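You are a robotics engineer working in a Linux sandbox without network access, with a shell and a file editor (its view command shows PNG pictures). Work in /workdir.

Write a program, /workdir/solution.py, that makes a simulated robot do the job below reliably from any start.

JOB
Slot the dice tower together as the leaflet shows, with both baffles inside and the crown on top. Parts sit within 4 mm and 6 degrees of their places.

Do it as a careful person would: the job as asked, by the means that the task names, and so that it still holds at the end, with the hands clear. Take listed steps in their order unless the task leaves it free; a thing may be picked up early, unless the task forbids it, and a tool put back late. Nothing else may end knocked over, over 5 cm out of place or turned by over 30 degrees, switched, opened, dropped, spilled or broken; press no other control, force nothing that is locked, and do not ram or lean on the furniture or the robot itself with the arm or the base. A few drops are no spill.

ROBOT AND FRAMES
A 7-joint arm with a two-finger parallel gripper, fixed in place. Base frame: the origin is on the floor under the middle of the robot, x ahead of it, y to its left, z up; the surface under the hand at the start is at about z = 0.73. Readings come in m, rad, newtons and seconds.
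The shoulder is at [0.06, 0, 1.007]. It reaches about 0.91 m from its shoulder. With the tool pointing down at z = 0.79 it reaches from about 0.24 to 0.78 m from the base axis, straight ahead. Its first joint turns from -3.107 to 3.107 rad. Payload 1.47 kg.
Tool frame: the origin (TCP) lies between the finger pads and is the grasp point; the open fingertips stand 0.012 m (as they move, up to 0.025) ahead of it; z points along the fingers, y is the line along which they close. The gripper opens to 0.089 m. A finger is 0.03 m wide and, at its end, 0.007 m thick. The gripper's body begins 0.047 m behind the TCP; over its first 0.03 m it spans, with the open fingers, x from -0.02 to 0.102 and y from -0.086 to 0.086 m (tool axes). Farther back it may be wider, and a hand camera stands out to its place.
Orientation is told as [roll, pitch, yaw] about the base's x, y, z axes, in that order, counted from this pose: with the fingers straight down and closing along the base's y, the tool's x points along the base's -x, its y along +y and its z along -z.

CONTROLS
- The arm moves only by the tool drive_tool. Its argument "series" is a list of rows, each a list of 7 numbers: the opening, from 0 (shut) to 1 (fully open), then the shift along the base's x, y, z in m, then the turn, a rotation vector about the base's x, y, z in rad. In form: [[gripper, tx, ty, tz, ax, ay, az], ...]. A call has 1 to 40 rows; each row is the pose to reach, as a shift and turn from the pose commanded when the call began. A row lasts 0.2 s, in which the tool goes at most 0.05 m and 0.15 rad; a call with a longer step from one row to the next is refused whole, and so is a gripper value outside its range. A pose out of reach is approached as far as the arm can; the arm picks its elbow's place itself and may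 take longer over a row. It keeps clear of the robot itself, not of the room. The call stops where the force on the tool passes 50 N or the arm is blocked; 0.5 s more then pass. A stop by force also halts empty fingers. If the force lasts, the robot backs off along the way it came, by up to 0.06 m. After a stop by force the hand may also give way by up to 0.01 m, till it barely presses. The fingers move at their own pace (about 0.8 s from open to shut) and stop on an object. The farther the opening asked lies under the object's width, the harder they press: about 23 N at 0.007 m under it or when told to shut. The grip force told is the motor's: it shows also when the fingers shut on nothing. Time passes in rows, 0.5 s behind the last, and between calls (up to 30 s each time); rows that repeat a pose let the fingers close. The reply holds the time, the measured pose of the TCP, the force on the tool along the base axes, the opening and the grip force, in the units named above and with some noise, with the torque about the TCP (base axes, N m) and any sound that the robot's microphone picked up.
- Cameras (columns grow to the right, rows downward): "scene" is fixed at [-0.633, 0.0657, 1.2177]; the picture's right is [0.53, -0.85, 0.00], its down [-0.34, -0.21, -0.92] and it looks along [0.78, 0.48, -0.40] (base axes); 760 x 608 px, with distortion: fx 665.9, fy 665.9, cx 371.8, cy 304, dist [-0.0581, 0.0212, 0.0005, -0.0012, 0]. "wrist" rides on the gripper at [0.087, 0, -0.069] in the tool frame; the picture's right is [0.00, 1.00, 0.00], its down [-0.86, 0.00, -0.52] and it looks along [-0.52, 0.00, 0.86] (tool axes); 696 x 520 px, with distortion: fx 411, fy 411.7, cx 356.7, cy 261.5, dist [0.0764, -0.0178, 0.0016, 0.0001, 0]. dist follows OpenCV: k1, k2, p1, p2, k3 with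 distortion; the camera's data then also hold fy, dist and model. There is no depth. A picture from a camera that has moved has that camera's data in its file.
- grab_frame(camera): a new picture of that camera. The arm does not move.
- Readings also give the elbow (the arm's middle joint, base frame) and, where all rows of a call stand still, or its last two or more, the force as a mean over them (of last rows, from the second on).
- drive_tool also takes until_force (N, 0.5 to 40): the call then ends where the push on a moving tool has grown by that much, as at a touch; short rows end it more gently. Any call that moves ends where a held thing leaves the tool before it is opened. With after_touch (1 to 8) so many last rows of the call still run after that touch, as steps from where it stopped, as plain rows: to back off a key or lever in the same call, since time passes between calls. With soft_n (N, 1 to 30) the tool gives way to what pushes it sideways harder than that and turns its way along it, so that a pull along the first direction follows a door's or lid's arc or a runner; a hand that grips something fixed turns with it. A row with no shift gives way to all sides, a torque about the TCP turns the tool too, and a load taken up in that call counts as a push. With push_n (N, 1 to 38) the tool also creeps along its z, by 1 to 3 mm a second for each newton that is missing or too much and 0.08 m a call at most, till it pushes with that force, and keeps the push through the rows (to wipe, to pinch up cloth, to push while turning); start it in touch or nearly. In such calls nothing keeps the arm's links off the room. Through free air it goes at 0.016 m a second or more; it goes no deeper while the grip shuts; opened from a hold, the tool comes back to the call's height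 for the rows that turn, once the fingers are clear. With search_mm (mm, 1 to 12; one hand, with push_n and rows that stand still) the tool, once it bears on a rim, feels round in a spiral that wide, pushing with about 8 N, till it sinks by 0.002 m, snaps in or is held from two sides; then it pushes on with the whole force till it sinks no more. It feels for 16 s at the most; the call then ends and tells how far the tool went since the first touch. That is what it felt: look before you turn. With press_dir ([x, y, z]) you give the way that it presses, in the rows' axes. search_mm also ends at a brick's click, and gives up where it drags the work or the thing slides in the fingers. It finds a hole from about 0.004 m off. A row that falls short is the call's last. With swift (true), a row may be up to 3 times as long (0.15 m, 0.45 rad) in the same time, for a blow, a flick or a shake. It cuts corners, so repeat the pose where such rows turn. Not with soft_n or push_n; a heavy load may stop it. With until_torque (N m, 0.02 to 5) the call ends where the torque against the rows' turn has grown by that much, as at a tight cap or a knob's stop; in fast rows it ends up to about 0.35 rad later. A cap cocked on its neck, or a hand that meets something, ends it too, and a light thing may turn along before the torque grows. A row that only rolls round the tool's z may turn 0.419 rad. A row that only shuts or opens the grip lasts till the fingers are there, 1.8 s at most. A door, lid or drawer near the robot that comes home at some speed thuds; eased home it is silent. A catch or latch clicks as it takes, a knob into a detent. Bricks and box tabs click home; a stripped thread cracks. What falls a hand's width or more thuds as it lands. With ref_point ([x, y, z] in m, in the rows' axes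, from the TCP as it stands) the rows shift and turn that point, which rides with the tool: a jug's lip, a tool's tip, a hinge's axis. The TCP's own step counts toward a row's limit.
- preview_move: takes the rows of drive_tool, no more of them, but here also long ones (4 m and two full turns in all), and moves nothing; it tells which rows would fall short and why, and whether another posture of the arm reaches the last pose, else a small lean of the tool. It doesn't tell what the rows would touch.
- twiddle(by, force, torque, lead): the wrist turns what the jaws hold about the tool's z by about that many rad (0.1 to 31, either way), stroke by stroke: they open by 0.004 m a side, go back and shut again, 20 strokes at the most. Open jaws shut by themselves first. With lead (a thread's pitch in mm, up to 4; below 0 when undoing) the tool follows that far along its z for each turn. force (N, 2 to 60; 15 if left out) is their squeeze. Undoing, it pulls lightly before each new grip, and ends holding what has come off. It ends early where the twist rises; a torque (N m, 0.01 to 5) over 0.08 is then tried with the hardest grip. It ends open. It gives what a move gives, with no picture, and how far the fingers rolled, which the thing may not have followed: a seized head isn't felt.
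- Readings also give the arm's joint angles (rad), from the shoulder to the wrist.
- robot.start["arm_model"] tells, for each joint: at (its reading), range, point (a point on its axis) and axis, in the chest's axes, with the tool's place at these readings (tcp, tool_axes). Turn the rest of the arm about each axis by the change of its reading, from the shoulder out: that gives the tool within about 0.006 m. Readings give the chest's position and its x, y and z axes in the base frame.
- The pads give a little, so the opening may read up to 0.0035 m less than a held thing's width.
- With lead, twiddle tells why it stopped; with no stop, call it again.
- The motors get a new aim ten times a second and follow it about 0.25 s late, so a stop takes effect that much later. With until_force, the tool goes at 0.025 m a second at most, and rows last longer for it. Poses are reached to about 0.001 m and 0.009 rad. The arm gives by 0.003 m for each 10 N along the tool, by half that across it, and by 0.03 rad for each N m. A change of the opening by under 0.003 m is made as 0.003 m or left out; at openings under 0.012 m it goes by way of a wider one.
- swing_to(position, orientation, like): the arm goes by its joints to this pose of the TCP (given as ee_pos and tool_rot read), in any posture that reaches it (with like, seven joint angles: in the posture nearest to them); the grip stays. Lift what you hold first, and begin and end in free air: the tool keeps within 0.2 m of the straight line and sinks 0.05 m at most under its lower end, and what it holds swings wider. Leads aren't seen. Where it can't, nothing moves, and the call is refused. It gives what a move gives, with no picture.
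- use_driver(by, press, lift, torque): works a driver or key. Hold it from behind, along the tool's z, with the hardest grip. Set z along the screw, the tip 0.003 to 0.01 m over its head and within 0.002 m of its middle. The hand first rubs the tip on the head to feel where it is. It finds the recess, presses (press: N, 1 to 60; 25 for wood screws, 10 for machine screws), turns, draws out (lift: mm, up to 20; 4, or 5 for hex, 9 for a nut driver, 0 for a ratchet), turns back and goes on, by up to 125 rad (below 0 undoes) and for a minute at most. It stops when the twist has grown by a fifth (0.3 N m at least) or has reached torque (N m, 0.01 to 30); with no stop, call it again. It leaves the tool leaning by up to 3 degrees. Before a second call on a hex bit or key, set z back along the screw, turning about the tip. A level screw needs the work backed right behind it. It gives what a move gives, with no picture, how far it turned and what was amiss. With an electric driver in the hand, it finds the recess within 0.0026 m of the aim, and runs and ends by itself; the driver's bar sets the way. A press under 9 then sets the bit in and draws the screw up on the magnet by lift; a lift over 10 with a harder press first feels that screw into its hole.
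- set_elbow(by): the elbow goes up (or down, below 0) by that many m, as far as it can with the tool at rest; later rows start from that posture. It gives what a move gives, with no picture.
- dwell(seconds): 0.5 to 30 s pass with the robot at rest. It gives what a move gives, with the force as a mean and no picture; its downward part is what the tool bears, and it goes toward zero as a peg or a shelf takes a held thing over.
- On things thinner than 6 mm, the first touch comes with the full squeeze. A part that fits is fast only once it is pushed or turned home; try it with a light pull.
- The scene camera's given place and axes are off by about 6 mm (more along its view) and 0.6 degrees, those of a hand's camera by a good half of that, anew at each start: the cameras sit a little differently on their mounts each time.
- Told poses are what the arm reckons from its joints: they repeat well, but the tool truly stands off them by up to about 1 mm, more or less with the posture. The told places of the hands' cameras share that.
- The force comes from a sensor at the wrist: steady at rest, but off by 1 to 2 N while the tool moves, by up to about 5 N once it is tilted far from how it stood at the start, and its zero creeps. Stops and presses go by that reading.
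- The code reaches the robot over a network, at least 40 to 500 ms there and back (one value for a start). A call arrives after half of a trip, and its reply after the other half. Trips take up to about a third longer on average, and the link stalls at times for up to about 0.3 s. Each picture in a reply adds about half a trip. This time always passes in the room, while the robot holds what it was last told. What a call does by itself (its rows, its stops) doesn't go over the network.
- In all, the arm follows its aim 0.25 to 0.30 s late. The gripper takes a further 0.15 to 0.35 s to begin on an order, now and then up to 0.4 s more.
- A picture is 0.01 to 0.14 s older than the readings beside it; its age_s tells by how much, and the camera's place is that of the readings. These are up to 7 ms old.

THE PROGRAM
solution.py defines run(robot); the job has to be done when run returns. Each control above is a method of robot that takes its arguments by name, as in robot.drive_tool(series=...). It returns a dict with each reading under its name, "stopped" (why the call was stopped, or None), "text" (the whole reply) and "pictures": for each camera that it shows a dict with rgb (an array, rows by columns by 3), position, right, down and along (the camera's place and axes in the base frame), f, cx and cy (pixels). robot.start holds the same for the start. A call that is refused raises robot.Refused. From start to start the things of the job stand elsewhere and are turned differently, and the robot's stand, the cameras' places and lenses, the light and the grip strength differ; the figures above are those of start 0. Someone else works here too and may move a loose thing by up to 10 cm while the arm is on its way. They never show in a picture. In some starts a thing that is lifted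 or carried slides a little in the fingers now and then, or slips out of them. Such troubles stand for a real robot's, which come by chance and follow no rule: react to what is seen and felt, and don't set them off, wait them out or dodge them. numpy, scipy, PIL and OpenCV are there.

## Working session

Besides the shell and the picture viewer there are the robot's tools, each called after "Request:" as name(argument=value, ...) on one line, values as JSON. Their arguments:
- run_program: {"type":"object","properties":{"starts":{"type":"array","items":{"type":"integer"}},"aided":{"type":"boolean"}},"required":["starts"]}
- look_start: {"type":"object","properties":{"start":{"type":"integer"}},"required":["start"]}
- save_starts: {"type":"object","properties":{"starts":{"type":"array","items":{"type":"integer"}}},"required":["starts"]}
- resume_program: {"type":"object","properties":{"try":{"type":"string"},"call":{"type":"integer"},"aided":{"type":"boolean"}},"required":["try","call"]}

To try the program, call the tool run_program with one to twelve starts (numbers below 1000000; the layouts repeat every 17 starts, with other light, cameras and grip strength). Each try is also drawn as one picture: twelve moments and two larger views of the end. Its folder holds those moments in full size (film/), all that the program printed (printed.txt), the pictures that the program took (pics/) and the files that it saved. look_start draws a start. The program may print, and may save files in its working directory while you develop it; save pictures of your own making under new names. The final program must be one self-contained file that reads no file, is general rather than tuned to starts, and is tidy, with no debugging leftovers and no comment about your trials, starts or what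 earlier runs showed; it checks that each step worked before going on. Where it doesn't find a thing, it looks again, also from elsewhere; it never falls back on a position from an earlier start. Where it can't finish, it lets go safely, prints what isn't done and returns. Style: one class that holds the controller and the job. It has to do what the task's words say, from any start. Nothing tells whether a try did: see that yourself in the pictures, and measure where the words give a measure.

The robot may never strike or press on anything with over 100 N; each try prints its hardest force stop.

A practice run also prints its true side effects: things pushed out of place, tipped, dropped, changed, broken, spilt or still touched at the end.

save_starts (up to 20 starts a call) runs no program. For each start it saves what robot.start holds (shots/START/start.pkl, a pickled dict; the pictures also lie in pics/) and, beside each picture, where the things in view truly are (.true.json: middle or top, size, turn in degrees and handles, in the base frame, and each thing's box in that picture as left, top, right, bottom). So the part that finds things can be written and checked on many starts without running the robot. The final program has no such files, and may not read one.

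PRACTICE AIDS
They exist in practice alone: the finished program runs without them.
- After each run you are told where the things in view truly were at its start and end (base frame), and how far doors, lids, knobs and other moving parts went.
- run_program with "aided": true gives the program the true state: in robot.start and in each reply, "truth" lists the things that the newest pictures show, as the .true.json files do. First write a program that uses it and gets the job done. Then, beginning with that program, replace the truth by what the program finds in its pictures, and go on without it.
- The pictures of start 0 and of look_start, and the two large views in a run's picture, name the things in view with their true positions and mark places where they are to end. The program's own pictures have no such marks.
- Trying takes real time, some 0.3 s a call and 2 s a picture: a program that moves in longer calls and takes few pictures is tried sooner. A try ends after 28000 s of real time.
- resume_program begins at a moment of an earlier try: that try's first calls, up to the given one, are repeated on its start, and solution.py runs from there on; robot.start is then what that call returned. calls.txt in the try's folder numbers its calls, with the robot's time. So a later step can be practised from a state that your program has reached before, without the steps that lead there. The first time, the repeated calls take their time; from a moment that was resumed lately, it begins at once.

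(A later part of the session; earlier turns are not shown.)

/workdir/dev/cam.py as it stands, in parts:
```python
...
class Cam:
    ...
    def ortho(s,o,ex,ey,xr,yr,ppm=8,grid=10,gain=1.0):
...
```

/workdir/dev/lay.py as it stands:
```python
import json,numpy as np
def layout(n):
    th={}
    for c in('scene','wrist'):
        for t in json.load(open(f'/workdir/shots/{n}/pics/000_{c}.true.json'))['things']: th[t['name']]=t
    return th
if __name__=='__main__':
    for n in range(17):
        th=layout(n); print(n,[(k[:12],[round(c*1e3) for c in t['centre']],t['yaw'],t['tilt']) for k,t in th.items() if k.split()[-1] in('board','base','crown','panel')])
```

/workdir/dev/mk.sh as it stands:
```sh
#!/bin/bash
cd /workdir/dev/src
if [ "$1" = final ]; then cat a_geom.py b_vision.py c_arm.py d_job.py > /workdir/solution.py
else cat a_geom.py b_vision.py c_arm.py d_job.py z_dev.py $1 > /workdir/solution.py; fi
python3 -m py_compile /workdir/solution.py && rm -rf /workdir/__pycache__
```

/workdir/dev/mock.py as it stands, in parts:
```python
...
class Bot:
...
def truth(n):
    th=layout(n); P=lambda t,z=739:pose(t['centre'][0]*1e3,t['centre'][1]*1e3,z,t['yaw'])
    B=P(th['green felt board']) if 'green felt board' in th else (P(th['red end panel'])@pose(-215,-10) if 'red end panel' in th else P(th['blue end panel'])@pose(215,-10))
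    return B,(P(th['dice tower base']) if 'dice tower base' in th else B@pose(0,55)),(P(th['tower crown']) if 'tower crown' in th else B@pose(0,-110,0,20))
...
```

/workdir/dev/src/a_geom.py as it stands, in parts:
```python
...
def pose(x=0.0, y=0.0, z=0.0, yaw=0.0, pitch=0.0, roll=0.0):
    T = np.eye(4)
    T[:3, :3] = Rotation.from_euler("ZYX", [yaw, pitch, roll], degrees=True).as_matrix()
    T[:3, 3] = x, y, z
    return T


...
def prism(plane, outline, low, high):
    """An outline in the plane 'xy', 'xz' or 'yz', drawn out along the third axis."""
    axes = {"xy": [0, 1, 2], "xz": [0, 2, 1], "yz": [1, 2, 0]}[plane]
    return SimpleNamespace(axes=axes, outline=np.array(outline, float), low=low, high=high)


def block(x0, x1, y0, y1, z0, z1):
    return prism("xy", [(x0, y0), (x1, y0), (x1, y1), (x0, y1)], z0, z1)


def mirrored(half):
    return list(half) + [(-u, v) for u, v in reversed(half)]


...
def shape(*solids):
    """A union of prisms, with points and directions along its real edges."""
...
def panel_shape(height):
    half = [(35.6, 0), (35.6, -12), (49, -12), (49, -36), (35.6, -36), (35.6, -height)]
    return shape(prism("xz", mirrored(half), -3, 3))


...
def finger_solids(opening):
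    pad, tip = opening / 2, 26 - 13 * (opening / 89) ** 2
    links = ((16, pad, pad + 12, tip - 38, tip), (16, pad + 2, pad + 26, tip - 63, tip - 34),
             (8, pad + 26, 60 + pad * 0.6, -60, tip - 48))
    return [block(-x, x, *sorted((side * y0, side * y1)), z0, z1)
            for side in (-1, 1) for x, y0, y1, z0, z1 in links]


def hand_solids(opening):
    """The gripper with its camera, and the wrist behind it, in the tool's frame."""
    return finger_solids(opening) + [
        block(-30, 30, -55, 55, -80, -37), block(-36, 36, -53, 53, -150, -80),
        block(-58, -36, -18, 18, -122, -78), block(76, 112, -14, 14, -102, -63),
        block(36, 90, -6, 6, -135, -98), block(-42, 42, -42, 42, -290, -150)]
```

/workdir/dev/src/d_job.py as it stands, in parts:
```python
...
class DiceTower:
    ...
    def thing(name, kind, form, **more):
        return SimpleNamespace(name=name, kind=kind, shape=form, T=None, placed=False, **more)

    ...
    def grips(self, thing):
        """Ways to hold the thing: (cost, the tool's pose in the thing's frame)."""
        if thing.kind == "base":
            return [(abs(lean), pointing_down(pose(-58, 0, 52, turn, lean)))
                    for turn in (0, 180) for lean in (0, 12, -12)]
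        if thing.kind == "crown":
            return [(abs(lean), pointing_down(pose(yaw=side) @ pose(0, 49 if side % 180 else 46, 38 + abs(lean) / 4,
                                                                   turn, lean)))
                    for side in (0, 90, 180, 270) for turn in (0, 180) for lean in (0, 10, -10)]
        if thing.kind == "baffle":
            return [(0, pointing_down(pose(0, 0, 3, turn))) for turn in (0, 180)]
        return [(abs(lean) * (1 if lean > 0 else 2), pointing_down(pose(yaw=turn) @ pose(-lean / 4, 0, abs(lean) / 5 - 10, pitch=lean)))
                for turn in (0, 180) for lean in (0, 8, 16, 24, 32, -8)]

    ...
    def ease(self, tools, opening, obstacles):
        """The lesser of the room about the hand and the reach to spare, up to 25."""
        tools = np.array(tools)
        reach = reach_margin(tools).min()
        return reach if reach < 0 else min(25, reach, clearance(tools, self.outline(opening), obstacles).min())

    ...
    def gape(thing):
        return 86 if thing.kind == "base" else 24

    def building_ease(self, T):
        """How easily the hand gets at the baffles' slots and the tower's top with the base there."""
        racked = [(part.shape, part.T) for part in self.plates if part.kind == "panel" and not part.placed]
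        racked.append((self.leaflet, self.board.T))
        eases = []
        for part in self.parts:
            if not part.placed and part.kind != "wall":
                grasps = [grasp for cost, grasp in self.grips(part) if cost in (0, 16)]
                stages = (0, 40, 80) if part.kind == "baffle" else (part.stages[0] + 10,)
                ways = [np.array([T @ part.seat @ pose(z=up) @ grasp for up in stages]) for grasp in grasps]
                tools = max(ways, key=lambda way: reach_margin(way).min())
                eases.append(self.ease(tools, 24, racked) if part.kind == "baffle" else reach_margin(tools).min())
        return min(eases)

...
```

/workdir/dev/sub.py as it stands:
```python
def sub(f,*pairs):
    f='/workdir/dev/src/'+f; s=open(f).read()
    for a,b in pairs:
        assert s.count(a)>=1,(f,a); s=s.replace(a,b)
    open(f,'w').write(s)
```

```bash
cd /workdir; python3 - <<'E'
import sys; sys.path.insert(0,'dev')
from sub import sub
sub('a_geom.py',('''    half = [(35.6, 0), (35.6, -12), (49, -12), (49, -36), (35.6, -36), (35.6, -height)]
    return shape(prism("xz", mirrored(half), -3, 3))''','''    return shape(block(-35.6, 35.6, -3, 3, -12, 0), block(-49, 49, -3, 3, -36, -12),
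                 block(-35.6, 35.6, -3, 3, -height, -36))'''))
sub('d_job.py',("abs(lean) / 5 - 10","abs(lean) / 8 - 4"),('if thing.kind == "base" else 24','if thing.kind == "base" else 18'),("self.ease(tools, 24, racked)","self.ease(tools, 18, racked)"))
E
cat > dev/t4.py <<'E'
exec(open('/workdir/dev/mock.py').read().split("if __name__")[0])
for n in (2,7,3):
    B,Tb,Tc=truth(n); job=DiceTower(Bot(n)); job.board.T=B
    for p in job.plates: p.T=B@p.home
    for yaw in (0,10,20,-15,180):
        print(n,yaw,[[round(job.building_ease(B@pose(x,y,0,yaw))) for x in (0,15,30)] for y in (55,25,-5,-35)])
E
python3 dev/t4.py
```

```text
2 0 [[-57, -48, -40], [-32, -24, -15], [-9, -2, 4], [-2, 1, 4]]
2 10 [[-2, -4, -9], [-2, -2, 6], [-2, 4, 13], [5, 14, 20]]
2 20 [[-41, -45, -50], [-12, -16, -21], [9, 12, 7], [21, 25, 25]]
2 -15 [[-136, -129, -121], [-111, -103, -96], [-86, -78, -70], [-61, -53, -45]]
2 180 [[-4, -11, -18], [22, 15, 8], [22, 20, 11], [22, 20, 11]]
7 0 [[-2, 1, 4], [-2, -2, 4], [-2, -2, 4], [-2, 1, 4]]
7 10 [[-2, -2, -3], [-2, -2, 6], [-2, 4, 13], [5, 14, 20]]
7 20 [[-30, -35, -41], [-2, -8, -14], [9, 18, 13], [21, 25, 25]]
7 -15 [[-73, -66, -60], [-47, -40, -33], [-21, -14, -7], [-2, 1, 10]]
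7 180 [[-8, -16, -25], [16, 8, -1], [22, 20, 11], [22, 20, 11]]
3 0 [[-2, 1, 4], [-2, -2, 4], [-2, -2, 4], [-2, 1, 4]]
3 10 [[-2, -2, 6], [-2, -2, 6], [-2, 4, 13], [5, 14, 20]]
3 20 [[-1, 1, 15], [-1, 8, 17], [9, 18, 25], [21, 25, 25]]
3 -15 [[-11, -3, 4], [0, 7, 15], [-2, 2, 10], [-2, 1, 10]]
3 180 [[22, 20, 11], [22, 20, 11], [22, 20, 11], [22, 20, 11]]
```

```bash
cd /workdir; cat > dev/s4.py <<'E'
import sys; sys.path.insert(0,'dev')
from shape import *
ims=[]
for n,p in ((57,[0.55,0.2,1.03]),(32,[0.47,0.25,1.08])):
    c=Cam(f'runs/005_start11/pics/{n:03d}_scene.png')
    R=Rot.from_euler('z',np.radians(-225)).as_matrix()@np.diag([-1.,1,-1])
    ims.append(c.ortho(np.array(p),R[:,1],[0,0,1],(-80,80),(-50,140),ppm=6,gain=1.5))
Image.fromarray(np.hstack(ims)).save('pics/a.png')
E
python3 dev/s4.py
```

```text
(no output)
```

View /workdir/pics/a.png

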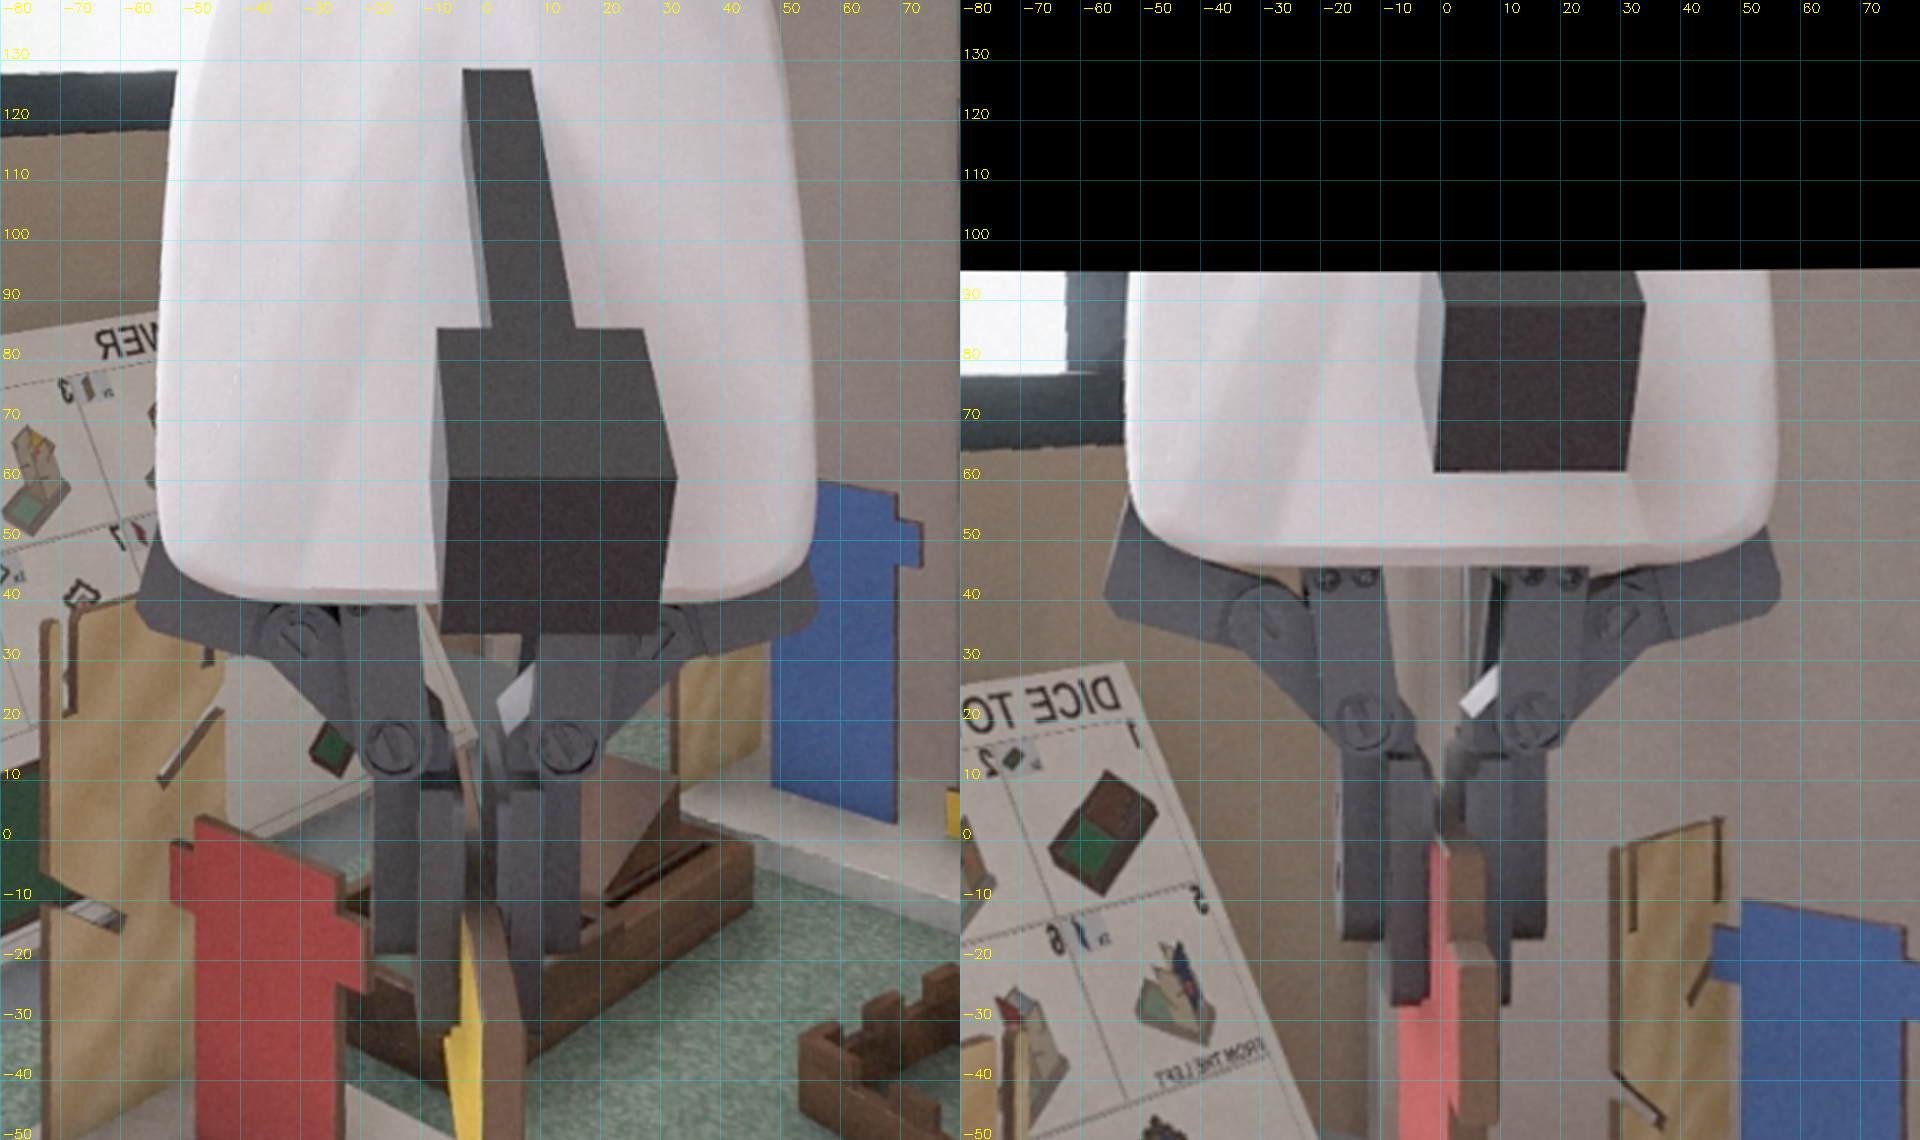

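```bash
cd /workdir; python3 - <<'E'
import sys; sys.path.insert(0,'dev')
from sub import sub
sub('a_geom.py',('''    links = ((16, pad, pad + 12, tip - 38, tip), (16, pad + 2, pad + 26, tip - 63, tip - 34),
             (8, pad + 26, 60 + pad * 0.6, -60, tip - 48))''','''    links = ((16, pad, pad + 7, tip - 39, tip), (16, pad + 7, pad + 15, tip - 39, tip - 11),
             (16, pad + 2, pad + 21, -50, tip - 39), (8, pad + 21, pad + 31, -50, tip - 48),
             (8, pad + 31, 55 + pad * 0.7, -62, tip - 58))'''),
 ("block(-30, 30, -55, 55, -80, -37), block(-36, 36, -53, 53, -150, -80)","block(-29, 29, -54, 54, -85, -45), block(-35, 35, -53, 53, -150, -85)"))
E
export OMP_NUM_THREADS=1 OPENBLAS_NUM_THREADS=1; (timeout 560 python3 dev/mock.py 0 1 2 3 4 5 6 7 8 > /tmp/m1 2>&1 &  timeout 560 python3 dev/mock.py 9 10 11 12 13 14 15 16 > /tmp/m2 2>&1; wait); cat /tmp/m1 /tmp/m2
```

```text
0 ok base [-42, 54, 89] -> [0, 25, 166] crown [81, -183, -122]  leans [0, 0, 0, 0, 0, 0, 0, 0] rows 2567 calls 154 pics 52 reach 11 cpu 70
1 the arm found no way to a pose ['left side wall'] base [0, 55, 0] -> [0, -5, 166] crown [-63, -170, -117] ease 20 leans [0, 32, 32] rows 757 calls 47 pics 18 reach 9 cpu 43
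2 the arm found no way to a pose [] base [0, 55, 0] -> [0, -50, 14] crown [65, -175, 24] ease 24 leans [0, 32] rows 434 calls 29 pics 12 reach 11 cpu 7
3 ok base [0, 55, 0] -> [0, 55, 166] crown [-15, -140, 9]  leans [0, 0, 0, 0, 0, 0, 0, 0] rows 2652 calls 157 pics 52 reach 34 cpu 28
4 ok base [-34, 112, -180] -> [0, 70, 166] crown [84, -113, 102]  leans [0, 0, 0, 0, 0, 8, 0, 0] rows 2529 calls 152 pics 52 reach 20 cpu 42
5 the arm found no way to a pose ['left side wall'] base [0, 53, 0] -> [-15, 25, 180] crown [-38, -102, 86] ease 13 leans [0, 16, 32] rows 734 calls 47 pics 18 reach 6 cpu 30
6 ok base [-19, 84, 166] -> [0, 55, 166] crown [74, -182, 134]  leans [0, 0, 0, 0, 0, 8, 0, 0] rows 2585 calls 155 pics 52 reach 20 cpu 40
7 the left side wall can't be taken and set within reach [] base [0, 55, 0] -> [30, 70, 0] crown [45, -87, -42] ease 11 leans [0] rows 350 calls 22 pics 10 reach 41 cpu 2
8 ok base [25, 30, 107] -> [15, 25, 180] crown [5, -172, 19]  leans [0, 0, 0, 0, 0, 0, 0, 0] rows 2651 calls 157 pics 52 reach 23 cpu 32
9 ok base [0, 55, 0] -> [0, 55, 166] crown [77, -120, 165]  leans [0, 0, 0, 0, 0, 0, 0, 0] rows 2574 calls 154 pics 52 reach 28 cpu 28
10 ok base [0, 55, 0] -> [15, -35, 14] crown [40, -186, -100]  leans [0, 16, 0, 0, 0, 0, 0, 0] rows 2333 calls 147 pics 52 reach 13 cpu 20
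11 ok base [0, 55, 0] -> [15, 55, -14] crown [-8, -160, 102]  leans [0, 0, 0, 0, 0, 0, 0, 0] rows 2351 calls 148 pics 52 reach 16 cpu 18
12 ok base [0, 55, 0] -> [0, 55, 180] crown [-22, -135, 141]  leans [0, 16, 16, 0, 0, 16, 8, 0] rows 2463 calls 150 pics 52 reach 4 cpu 47
13 the arm found no way to a pose ['left side wall'] base [0, 55, 0] -> [0, 25, 180] crown [3, -139, 26] ease 22 leans [0, 32, 32] rows 751 calls 47 pics 18 reach 10 cpu 21
14 ok base [-10, 81, 13] -> [0, 70, 180] crown [51, -83, -175]  leans [0, 0, 0, 0, 0, 0, 0, 0] rows 2581 calls 155 pics 52 reach 25 cpu 36
15 ok base [-7, 46, -167] -> [-7, 46, -167] crown [60, -128, 50]  leans [0, 0, 0, 0, 0, 0, 0] rows 2455 calls 144 pics 49 reach 32 cpu 45
16 ok base [0, 55, 0] -> [0, 55, 166] crown [-46, -81, -96]  leans [0, 0, 0, 0, 0, 0, 0, 0] rows 2618 calls 155 pics 52 reach 29 cpu 28
```

```bash
cd /workdir; dev/mk.sh
```

```text
(no output)
```

Request:
run_program(starts=[3,11,8], aided=true)

```text
start 3: the program ran to its end; ended at 320 s after 90 calls; force stops 0; side effects: none; picture: runs/006_start3/film.png
truly, at the start (base frame, m): dice tower base middle [0.063, 0.535, 0.772], turned 0.0 degrees; slotted side wall middle [-0.152, 0.562, 0.844], turned 0.0 degrees; slotted side wall middle [0.278, 0.558, 0.844], turned 0.0 degrees; yellow baffle middle [-0.153, 0.38, 0.76], turned 0.0 degrees; yellow baffle middle [0.277, 0.376, 0.76], turned 0.0 degrees; blue end panel middle [-0.152, 0.492, 0.832], turned 0.0 degrees; red end panel middle [0.278, 0.488, 0.806], turned 0.0 degrees; tower crown middle [0.048, 0.34, 0.755], turned 9.0 degrees; green felt board middle [0.063, 0.48, 0.742], turned 0.0 degrees; red mailer left inner wall middle [0.477, 0.402, 0.731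], turned to 0.0 degrees (shut 90.0, open 0.0); red mailer left wall top middle [0.513, 0.402, 0.731], turned to 0.0 degrees (shut 90.0, open 0.0); blue card deck middle [0.458, 0.58, 0.739], turned 4.0 degrees; red mailer left outer wall middle [0.551, 0.402, 0.731], turned to -0.0 degrees (shut 90.0, open 0.0); red mailer left front ear middle [0.562, 0.311, 0.731], turned to -0.0 degrees (shut 90.0, open 0.0); red mailer left back ear middle [0.562, 0.494, 0.731], turned to 0.0 degrees (shut 90.0, open 0.0)
truly, at the end (base frame, m): dice tower base middle [0.062, 0.535, 0.772], turned 165.0 degrees; slotted side wall middle [0.124, 0.559, 0.856], turned 165.0 degrees; slotted side wall middle [0.105, 0.483, 0.856], turned 165.0 degrees; yellow baffle middle [-0.153, 0.38, 0.76], turned 0.0 degrees; yellow baffle middle [0.277, 0.376, 0.76], turned 0.0 degrees; blue end panel middle [-0.152, 0.492, 0.832], turned 0.0 degrees; red end panel middle [0.278, 0.488, 0.806], turned 0.0 degrees; tower crown middle [0.048, 0.34, 0.755], turned 9.0 degrees; green felt board middle [0.063, 0.48, 0.742], turned 0.0 degrees
truly, parts that move: red mailer left inner wall turns from 90 (shut) to 0 (open) degrees: 0 at the start, 0 to 0 on the way, 0 at the end; red mailer left wall top turns from 90 (shut) to 0 (open) degrees: 0 at the start, 0 to 0 on the way, 0 at the end; red mailer left outer wall turns from 90 (shut) to 0 (open) degrees: -0 at the start, -0 to -0 on the way, -0 at the end; red mailer left front ear turns from 90 (shut) to 0 (open) degrees: -0 at the start, -0 to -0 on the way, -0 at the end; red mailer left back ear turns from 90 (shut) to 0 (open) degrees: 0 at the start, 0 to 0 on the way, 0 at the end; red mailer left lid wing turns from 90 (shut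) to 0 (open) degrees: 0 at the start, 0 to 0 on the way, 0 at the end
.83, -1.13, -0.78, 42.6]
  #86 t316 rows 11  pos [-119.2, 380.8, 855.3] F [-0.2, -0.2, -0.3] M [0.04, -0.03, 0.0] w 18.2 J [3.1, -0.0, -1.1, 2.4, -0.0, 0.7, -1.9] out of reach, approached as far as the arm can: row 2 (row 2: the arm would meet the robot's body; short by 0.004 m and 0.07 rad) joints allow a turn 
     NOT ARRIVED [-0.1, -35.02, -16.83, -1.13, -0.78, 42.6]
  #87 t317 rows 11  pos [-119.2, 380.8, 855.3] F [0.0, -0.2, -0.2] M [0.05, 0.0, 0.0] w 18.2 J [3.1, -0.0, -1.1, 2.4, -0.0, 0.7, -1.9] out of reach, approached as far as the arm can: row 2 (row 2: the arm would meet the robot's body; short by 0.004 m and 0.07 rad) joints allow a turn 
     NOT ARRIVED [-0.1, -35.02, -16.83, -1.13, -0.78, 42.6]
  #88 t319 rows 11  pos [-119.2, 380.8, 855.3] F [0.2, -0.2, -0.3] M [0.04, 0.03, 0.0] w 18.2 J [3.1, -0.0, -1.1, 2.4, -0.0, 0.7, -1.9] out of reach, approached as far as the arm can: row 2 (row 2: the arm would meet the robot's body; short by 0.004 m and 0.07 rad) joints allow a turn 
     NOT ARRIVED [-0.1, -35.02, -16.83, -1.13, -0.78, 42.6]
Traceback (most recent call last):
  File "solution.py", line 1000, in run
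    try: getattr(job,'main',job.build)()
         ~~~~~~~~~~~~~~~~~~~~~~~~~~~~~^^
  File "solution.py", line 935, in build
    self.set_part(part)
    ~~~~~~~~~~~~~^^^^^^
  File "solution.py", line 981, in g
    r=f(self,*a,**k)
  File "solution.py", line 915, in set_part
    self.take(part, grasp, part.lift)
    ~~~~~~~~~^^^^^^^^^^^^^^^^^^^^^^^^
  File "solution.py", line 981, in g
    r=f(self,*a,**k)
  File "solution.py", line 862, in take
    self.travel(thing.T @ grasp @ pose(z=-55))
    ~~~~~~~~~~~^^^^^^^^^^^^^^^^^^^^^^^^^^^^^^^
  File "solution.py", line 650, in travel
    raise Setback("the arm found no way to a pose")
<run_path>.Setback: the arm found no way to a pose
   truth [('dice towe', [62, 535, 772], 165.0, 0), ('slotted s', [124, 559, 856], 165.0, 0), ('slotted s', [105, 483, 856], 165.0, 0), ('yellow ba', [-153, 380, 760], 0.0, 0), ('yellow ba', [277, 376, 760], 0.0, 0), ('blue end ', [-152, 492, 832], 0.0, 0), ('red end p', [278, 488, 806], 0.0, 0), ('tower cro', [48, 340, 755], 9.0, 0)]
   truth [('dice towe', [62, 535, 772], 165.0, 0), ('slotted s', [124, 559, 856], 165.0, 0), ('slotted s', [105, 483, 856], 165.0, 0), ('yellow ba', [-153, 380, 760], 0.0, 0), ('yellow ba', [277, 376, 760], 0.0, 0), ('blue end ', [-152, 492, 832], 0.0, 0), ('red end p', [278, 488, 806], 0.0, 0), ('tower cro', [48, 340, 755], 9.0, 0)]

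start 11: the program ran to its end; ended at 99 s after 34 calls; force stops 0; side effects: none; picture: runs/006_start11/film.png
truly, at the start (base frame, m): dice tower base middle [0.12, 0.534, 0.772], turned -2.0 degrees; slotted side wall middle [-0.093, 0.568, 0.844], turned -2.0 degrees; slotted side wall middle [0.336, 0.55, 0.844], turned -2.0 degrees; yellow baffle middle [-0.101, 0.386, 0.76], turned -2.0 degrees; yellow baffle middle [0.329, 0.368, 0.76], turned -2.0 degrees; blue end panel middle [-0.096, 0.498, 0.832], turned -2.0 degrees; red end panel middle [0.333, 0.48, 0.806], turned -2.0 degrees; tower crown middle [0.104, 0.319, 0.755], turned 100.0 degrees; green felt board middle [0.118, 0.479, 0.742], turned -2.0 degrees; dice tower leaflet middle [0.142, 0.808, 0.863], turned -3.0 degrees; blue card deck middle [0.508, 0.58, 0.739], turned 4.0 degrees; red mailer left inner wall middle [0.527, 0.402, 0.731], turned to 0.0 degrees (shut 90.0, open 0.0)
truly, at the end (base frame, m): dice tower base middle [0.134, 0.533, 0.772], turned -16.0 degrees; slotted side wall middle [-0.093, 0.568, 0.844], turned -2.0 degrees; slotted side wall middle [0.336, 0.55, 0.844], turned -2.0 degrees; yellow baffle middle [-0.101, 0.386, 0.76], turned -2.0 degrees; yellow baffle middle [0.329, 0.368, 0.76], turned -2.0 degrees; blue end panel middle [-0.096, 0.498, 0.832], turned -2.0 degrees; red end panel middle [0.333, 0.48, 0.806], turned -2.0 degrees; tower crown middle [0.104, 0.319, 0.755], turned 100.0 degrees; green felt board middle [0.118, 0.479, 0.742], turned -2.0 degrees; dice tower leaflet middle [0.142, 0.808, 0.863], turned -3.0 degrees; blue card deck middle [0.508, 0.58, 0.739], turned 4.0 degrees; red mailer left inner wall middle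 [0.527, 0.402, 0.731], turned to 0.0 degrees (shut 90.0, open 0.0)
truly, parts that move: red mailer left inner wall turns from 90 (shut) to 0 (open) degrees: 0 at the start, 0 to 0 on the way, 0 at the end
e end ', [-96, 498, 832], -2.0, 0), ('red end p', [333, 480, 806], -2.0, 0), ('tower cro', [104, 319, 755], 100.0, 0), ('dice towe', [142, 808, 863], -3.0, 0)]
  #30 t92 rows 29  pos [106.8, 477.0, 926.3] F [-0.4, 0.0, 0.3] M [-0.01, -0.06, -0.02] w 85.5 J [1.6, -0.0, -0.1, 2.2, 0.0, 0.8, 0.1] joints allow a turn about the tool's z of: [2.967, -2.967]
  #31 t98 rows 29  pos [158.3, 470.9, 925.9] F [-0.2, 0.0, 0.4] M [0.0, -0.03, -0.01] w 85.5 J [1.4, 0.0, -0.1, 2.2, 0.2, 0.8, 2.2] joints allow a turn about the tool's z of: [0.873, -5.061]
   truth [('dice towe', [134, 533, 772], -16.0, 0), ('slotted s', [-93, 568, 844], -2.0, 0), ('slotted s', [336, 550, 844], -2.0, 0), ('yellow ba', [-101, 386, 760], -2.0, 0), ('yellow ba', [329, 368, 760], -2.0, 0), ('blue end ', [-96, 498, 832], -2.0, 0), ('red end p', [333, 480, 806], -2.0, 0), ('tower cro', [104, 319, 755], 100.0, 0), ('dice towe', [142, 808, 863], -3.0, 0), ('blue card', [508, 580, 739], 4.0, 0), ('red maile', [527, 402, 731], None, None)]
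    fit23 inspect_tower ['base'] v[29, 32] share 0.41 n 1648 step [-0.6, -4.27, -0.51, 0.03, 0.0, -0.12]
Traceback (most recent call last):
  File "solution.py", line 1000, in run
    try: getattr(job,'main',job.build)()
         ~~~~~~~~~~~~~~~~~~~~~~~~~~~~~^^
  File "solution.py", line 934, in build
    self.inspect_tower()
    ~~~~~~~~~~~~~~~~~~^^
  File "solution.py", line 981, in g
    r=f(self,*a,**k)
  File "solution.py", line 753, in inspect_tower
    raise Setback("the base isn't where it was")
<run_path>.Setback: the base isn't where it was
   truth [('dice towe', [134, 533, 772], -16.0, 0), ('slotted s', [-93, 568, 844], -2.0, 0), ('slotted s', [336, 550, 844], -2.0, 0), ('yellow ba', [-101, 386, 760], -2.0, 0), ('yellow ba', [329, 368, 760], -2.0, 0), ('blue end ', [-96, 498, 832], -2.0, 0), ('red end p', [333, 480, 806], -2.0, 0), ('tower cro', [104, 319, 755], 100.0, 0), ('dice towe', [142, 808, 863], -3.0, 0), ('blue card', [508, 580, 739], 4.0, 0), ('red maile', [527, 402, 731], None, None)]
   truth [('dice towe', [134, 533, 772], -16.0, 0), ('slotted s', [-93, 568, 844], -2.0, 0), ('slotted s', [336, 550, 844], -2.0, 0), ('yellow ba', [-101, 386, 760], -2.0, 0), ('yellow ba', [329, 368, 760], -2.0, 0), ('blue end ', [-96, 498, 832], -2.0, 0), ('red end p', [333, 480, 806], -2.0, 0), ('tower cro', [104, 319, 755], 100.0, 0), ('dice towe', [142, 808, 863], -3.0, 0), ('blue card', [508, 580, 739], 4.0, 0), ('red maile', [527, 402, 731], None, None)]

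start 8: the program ran to its end; ended at 107 s after 35 calls; force stops 0; side effects: none; picture: runs/006_start8/film.png
truly, at the start (base frame, m): dice tower base middle [0.083, 0.525, 0.772], turned 107.0 degrees; slotted side wall middle [-0.157, 0.575, 0.844], turned 0.0 degrees; slotted side wall middle [0.273, 0.575, 0.844], turned 0.0 degrees; yellow baffle middle [-0.157, 0.393, 0.76], turned 0.0 degrees; yellow baffle middle [0.273, 0.393, 0.76], turned 0.0 degrees; blue end panel middle [-0.157, 0.505, 0.832], turned 0.0 degrees; red end panel middle [0.273, 0.505, 0.806], turned 0.0 degrees; tower crown middle [0.063, 0.323, 0.755], turned 19.0 degrees; green felt board middle [0.058, 0.495, 0.742], turned 0.0 degrees
truly, at the end (base frame, m): dice tower base middle [0.082, 0.524, 0.772], turned -179.0 degrees; slotted side wall middle [-0.157, 0.575, 0.844], turned 0.0 degrees; slotted side wall middle [0.273, 0.575, 0.844], turned 0.0 degrees; yellow baffle middle [-0.157, 0.393, 0.76], turned 0.0 degrees; yellow baffle middle [0.273, 0.393, 0.76], turned 0.0 degrees; blue end panel middle [-0.157, 0.505, 0.832], turned 0.0 degrees; red end panel middle [0.273, 0.505, 0.806], turned 0.0 degrees; tower crown middle [0.063, 0.323, 0.755], turned 19.0 degrees; green felt board middle [0.058, 0.495, 0.742], turned 0.0 degrees; dice tower leaflet middle [0.17, 0.807, 0.863], turned 1.0 degrees; blue card deck middle [0.458, 0.58, 0.739], turned 4.0 degrees; red mailer left inner wall middle [0.477, 0.402, 0.731], turned to 0.0 degrees (shut 90.0, open 0.0); red mailer left wall top middle [0.513, 0.402, 0.731], turned to 0.0 degrees (shut 90.0, open 0.0); red mailer left outer wall middle [0.551, 0.402, 0.731], turned to -0.0 degrees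 (shut 90.0, open 0.0)
truly, parts that move: red mailer left inner wall turns from 90 (shut) to 0 (open) degrees: 0 at the start, 0 to 0 on the way, 0 at the end; red mailer left wall top turns from 90 (shut) to 0 (open) degrees: 0 at the start, 0 to 0 on the way, 0 at the end; red mailer left back ear turns from 90 (shut) to 0 (open) degrees: 0 at the start, 0 to 0 on the way, 0 at the end; red mailer left outer wall turns from 90 (shut) to 0 (open) degrees: -0 at the start, -0 to -0 on the way, -0 at the end; red mailer left lid wing turns from 90 (shut) to 0 (open) degrees: 0 at the start, 0 to 0 on the way, 0 at the end
01] w 85.5 J [1.4, -0.1, 0.0, 2.3, 0.0, 0.8, 0.1] joints allow a turn about the tool's z of: [2.967, -3.142]
  #32 t106 rows 28  pos [151.4, 456.8, 920.1] F [-0.2, 0.5, 0.1] M [-0.1, -0.04, -0.02] w 85.5 J [1.2, -0.0, 0.1, 2.3, 0.2, 0.8, 2.1] joints allow a turn about the tool's z of: [0.873, -5.061]
   truth [('dice towe', [82, 524, 772], -179.0, 0), ('slotted s', [-157, 575, 844], 0.0, 0), ('slotted s', [273, 575, 844], 0.0, 0), ('yellow ba', [-157, 393, 760], 0.0, 0), ('yellow ba', [273, 393, 760], 0.0, 0), ('blue end ', [-157, 505, 832], 0.0, 0), ('red end p', [273, 505, 806], 0.0, 0), ('tower cro', [63, 323, 755], 19.0, 0), ('dice towe', [170, 807, 863], 1.0, 0), ('blue card', [458, 580, 739], 4.0, 0), ('red maile', [477, 402, 731], None, None), ('red maile', [513, 402, 731], None, None), ('red maile', [551, 402, 731], None, None)]
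    fit23 inspect_tower ['base'] v[30, 33] share 0.38 n 1619 step [-1.88, -1.37, 0.01, -0.01, 0.0, 0.87]
Traceback (most recent call last):
  File "solution.py", line 1000, in run
    try: getattr(job,'main',job.build)()
         ~~~~~~~~~~~~~~~~~~~~~~~~~~~~~^^
  File "solution.py", line 934, in build
    self.inspect_tower()
    ~~~~~~~~~~~~~~~~~~^^
  File "solution.py", line 981, in g
    r=f(self,*a,**k)
  File "solution.py", line 753, in inspect_tower
    raise Setback("the base isn't where it was")
<run_path>.Setback: the base isn't where it was
   truth [('dice towe', [82, 524, 772], -179.0, 0), ('slotted s', [-157, 575, 844], 0.0, 0), ('slotted s', [273, 575, 844], 0.0, 0), ('yellow ba', [-157, 393, 760], 0.0, 0), ('yellow ba', [273, 393, 760], 0.0, 0), ('blue end ', [-157, 505, 832], 0.0, 0), ('red end p', [273, 505, 806], 0.0, 0), ('tower cro', [63, 323, 755], 19.0, 0), ('dice towe', [170, 807, 863], 1.0, 0), ('blue card', [458, 580, 739], 4.0, 0), ('red maile', [477, 402, 731], None, None), ('red maile', [513, 402, 731], None, None), ('red maile', [551, 402, 731], None, None)]
   truth [('dice towe', [82, 524, 772], -179.0, 0), ('slotted s', [-157, 575, 844], 0.0, 0), ('slotted s', [273, 575, 844], 0.0, 0), ('yellow ba', [-157, 393, 760], 0.0, 0), ('yellow ba', [273, 393, 760], 0.0, 0), ('blue end ', [-157, 505, 832], 0.0, 0), ('red end p', [273, 505, 806], 0.0, 0), ('tower cro', [63, 323, 755], 19.0, 0), ('dice towe', [170, 807, 863], 1.0, 0), ('blue card', [458, 580, 739], 4.0, 0), ('red maile', [477, 402, 731], None, None), ('red maile', [513, 402, 731], None, None), ('red maile', [551, 402, 731], None, None)]
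```

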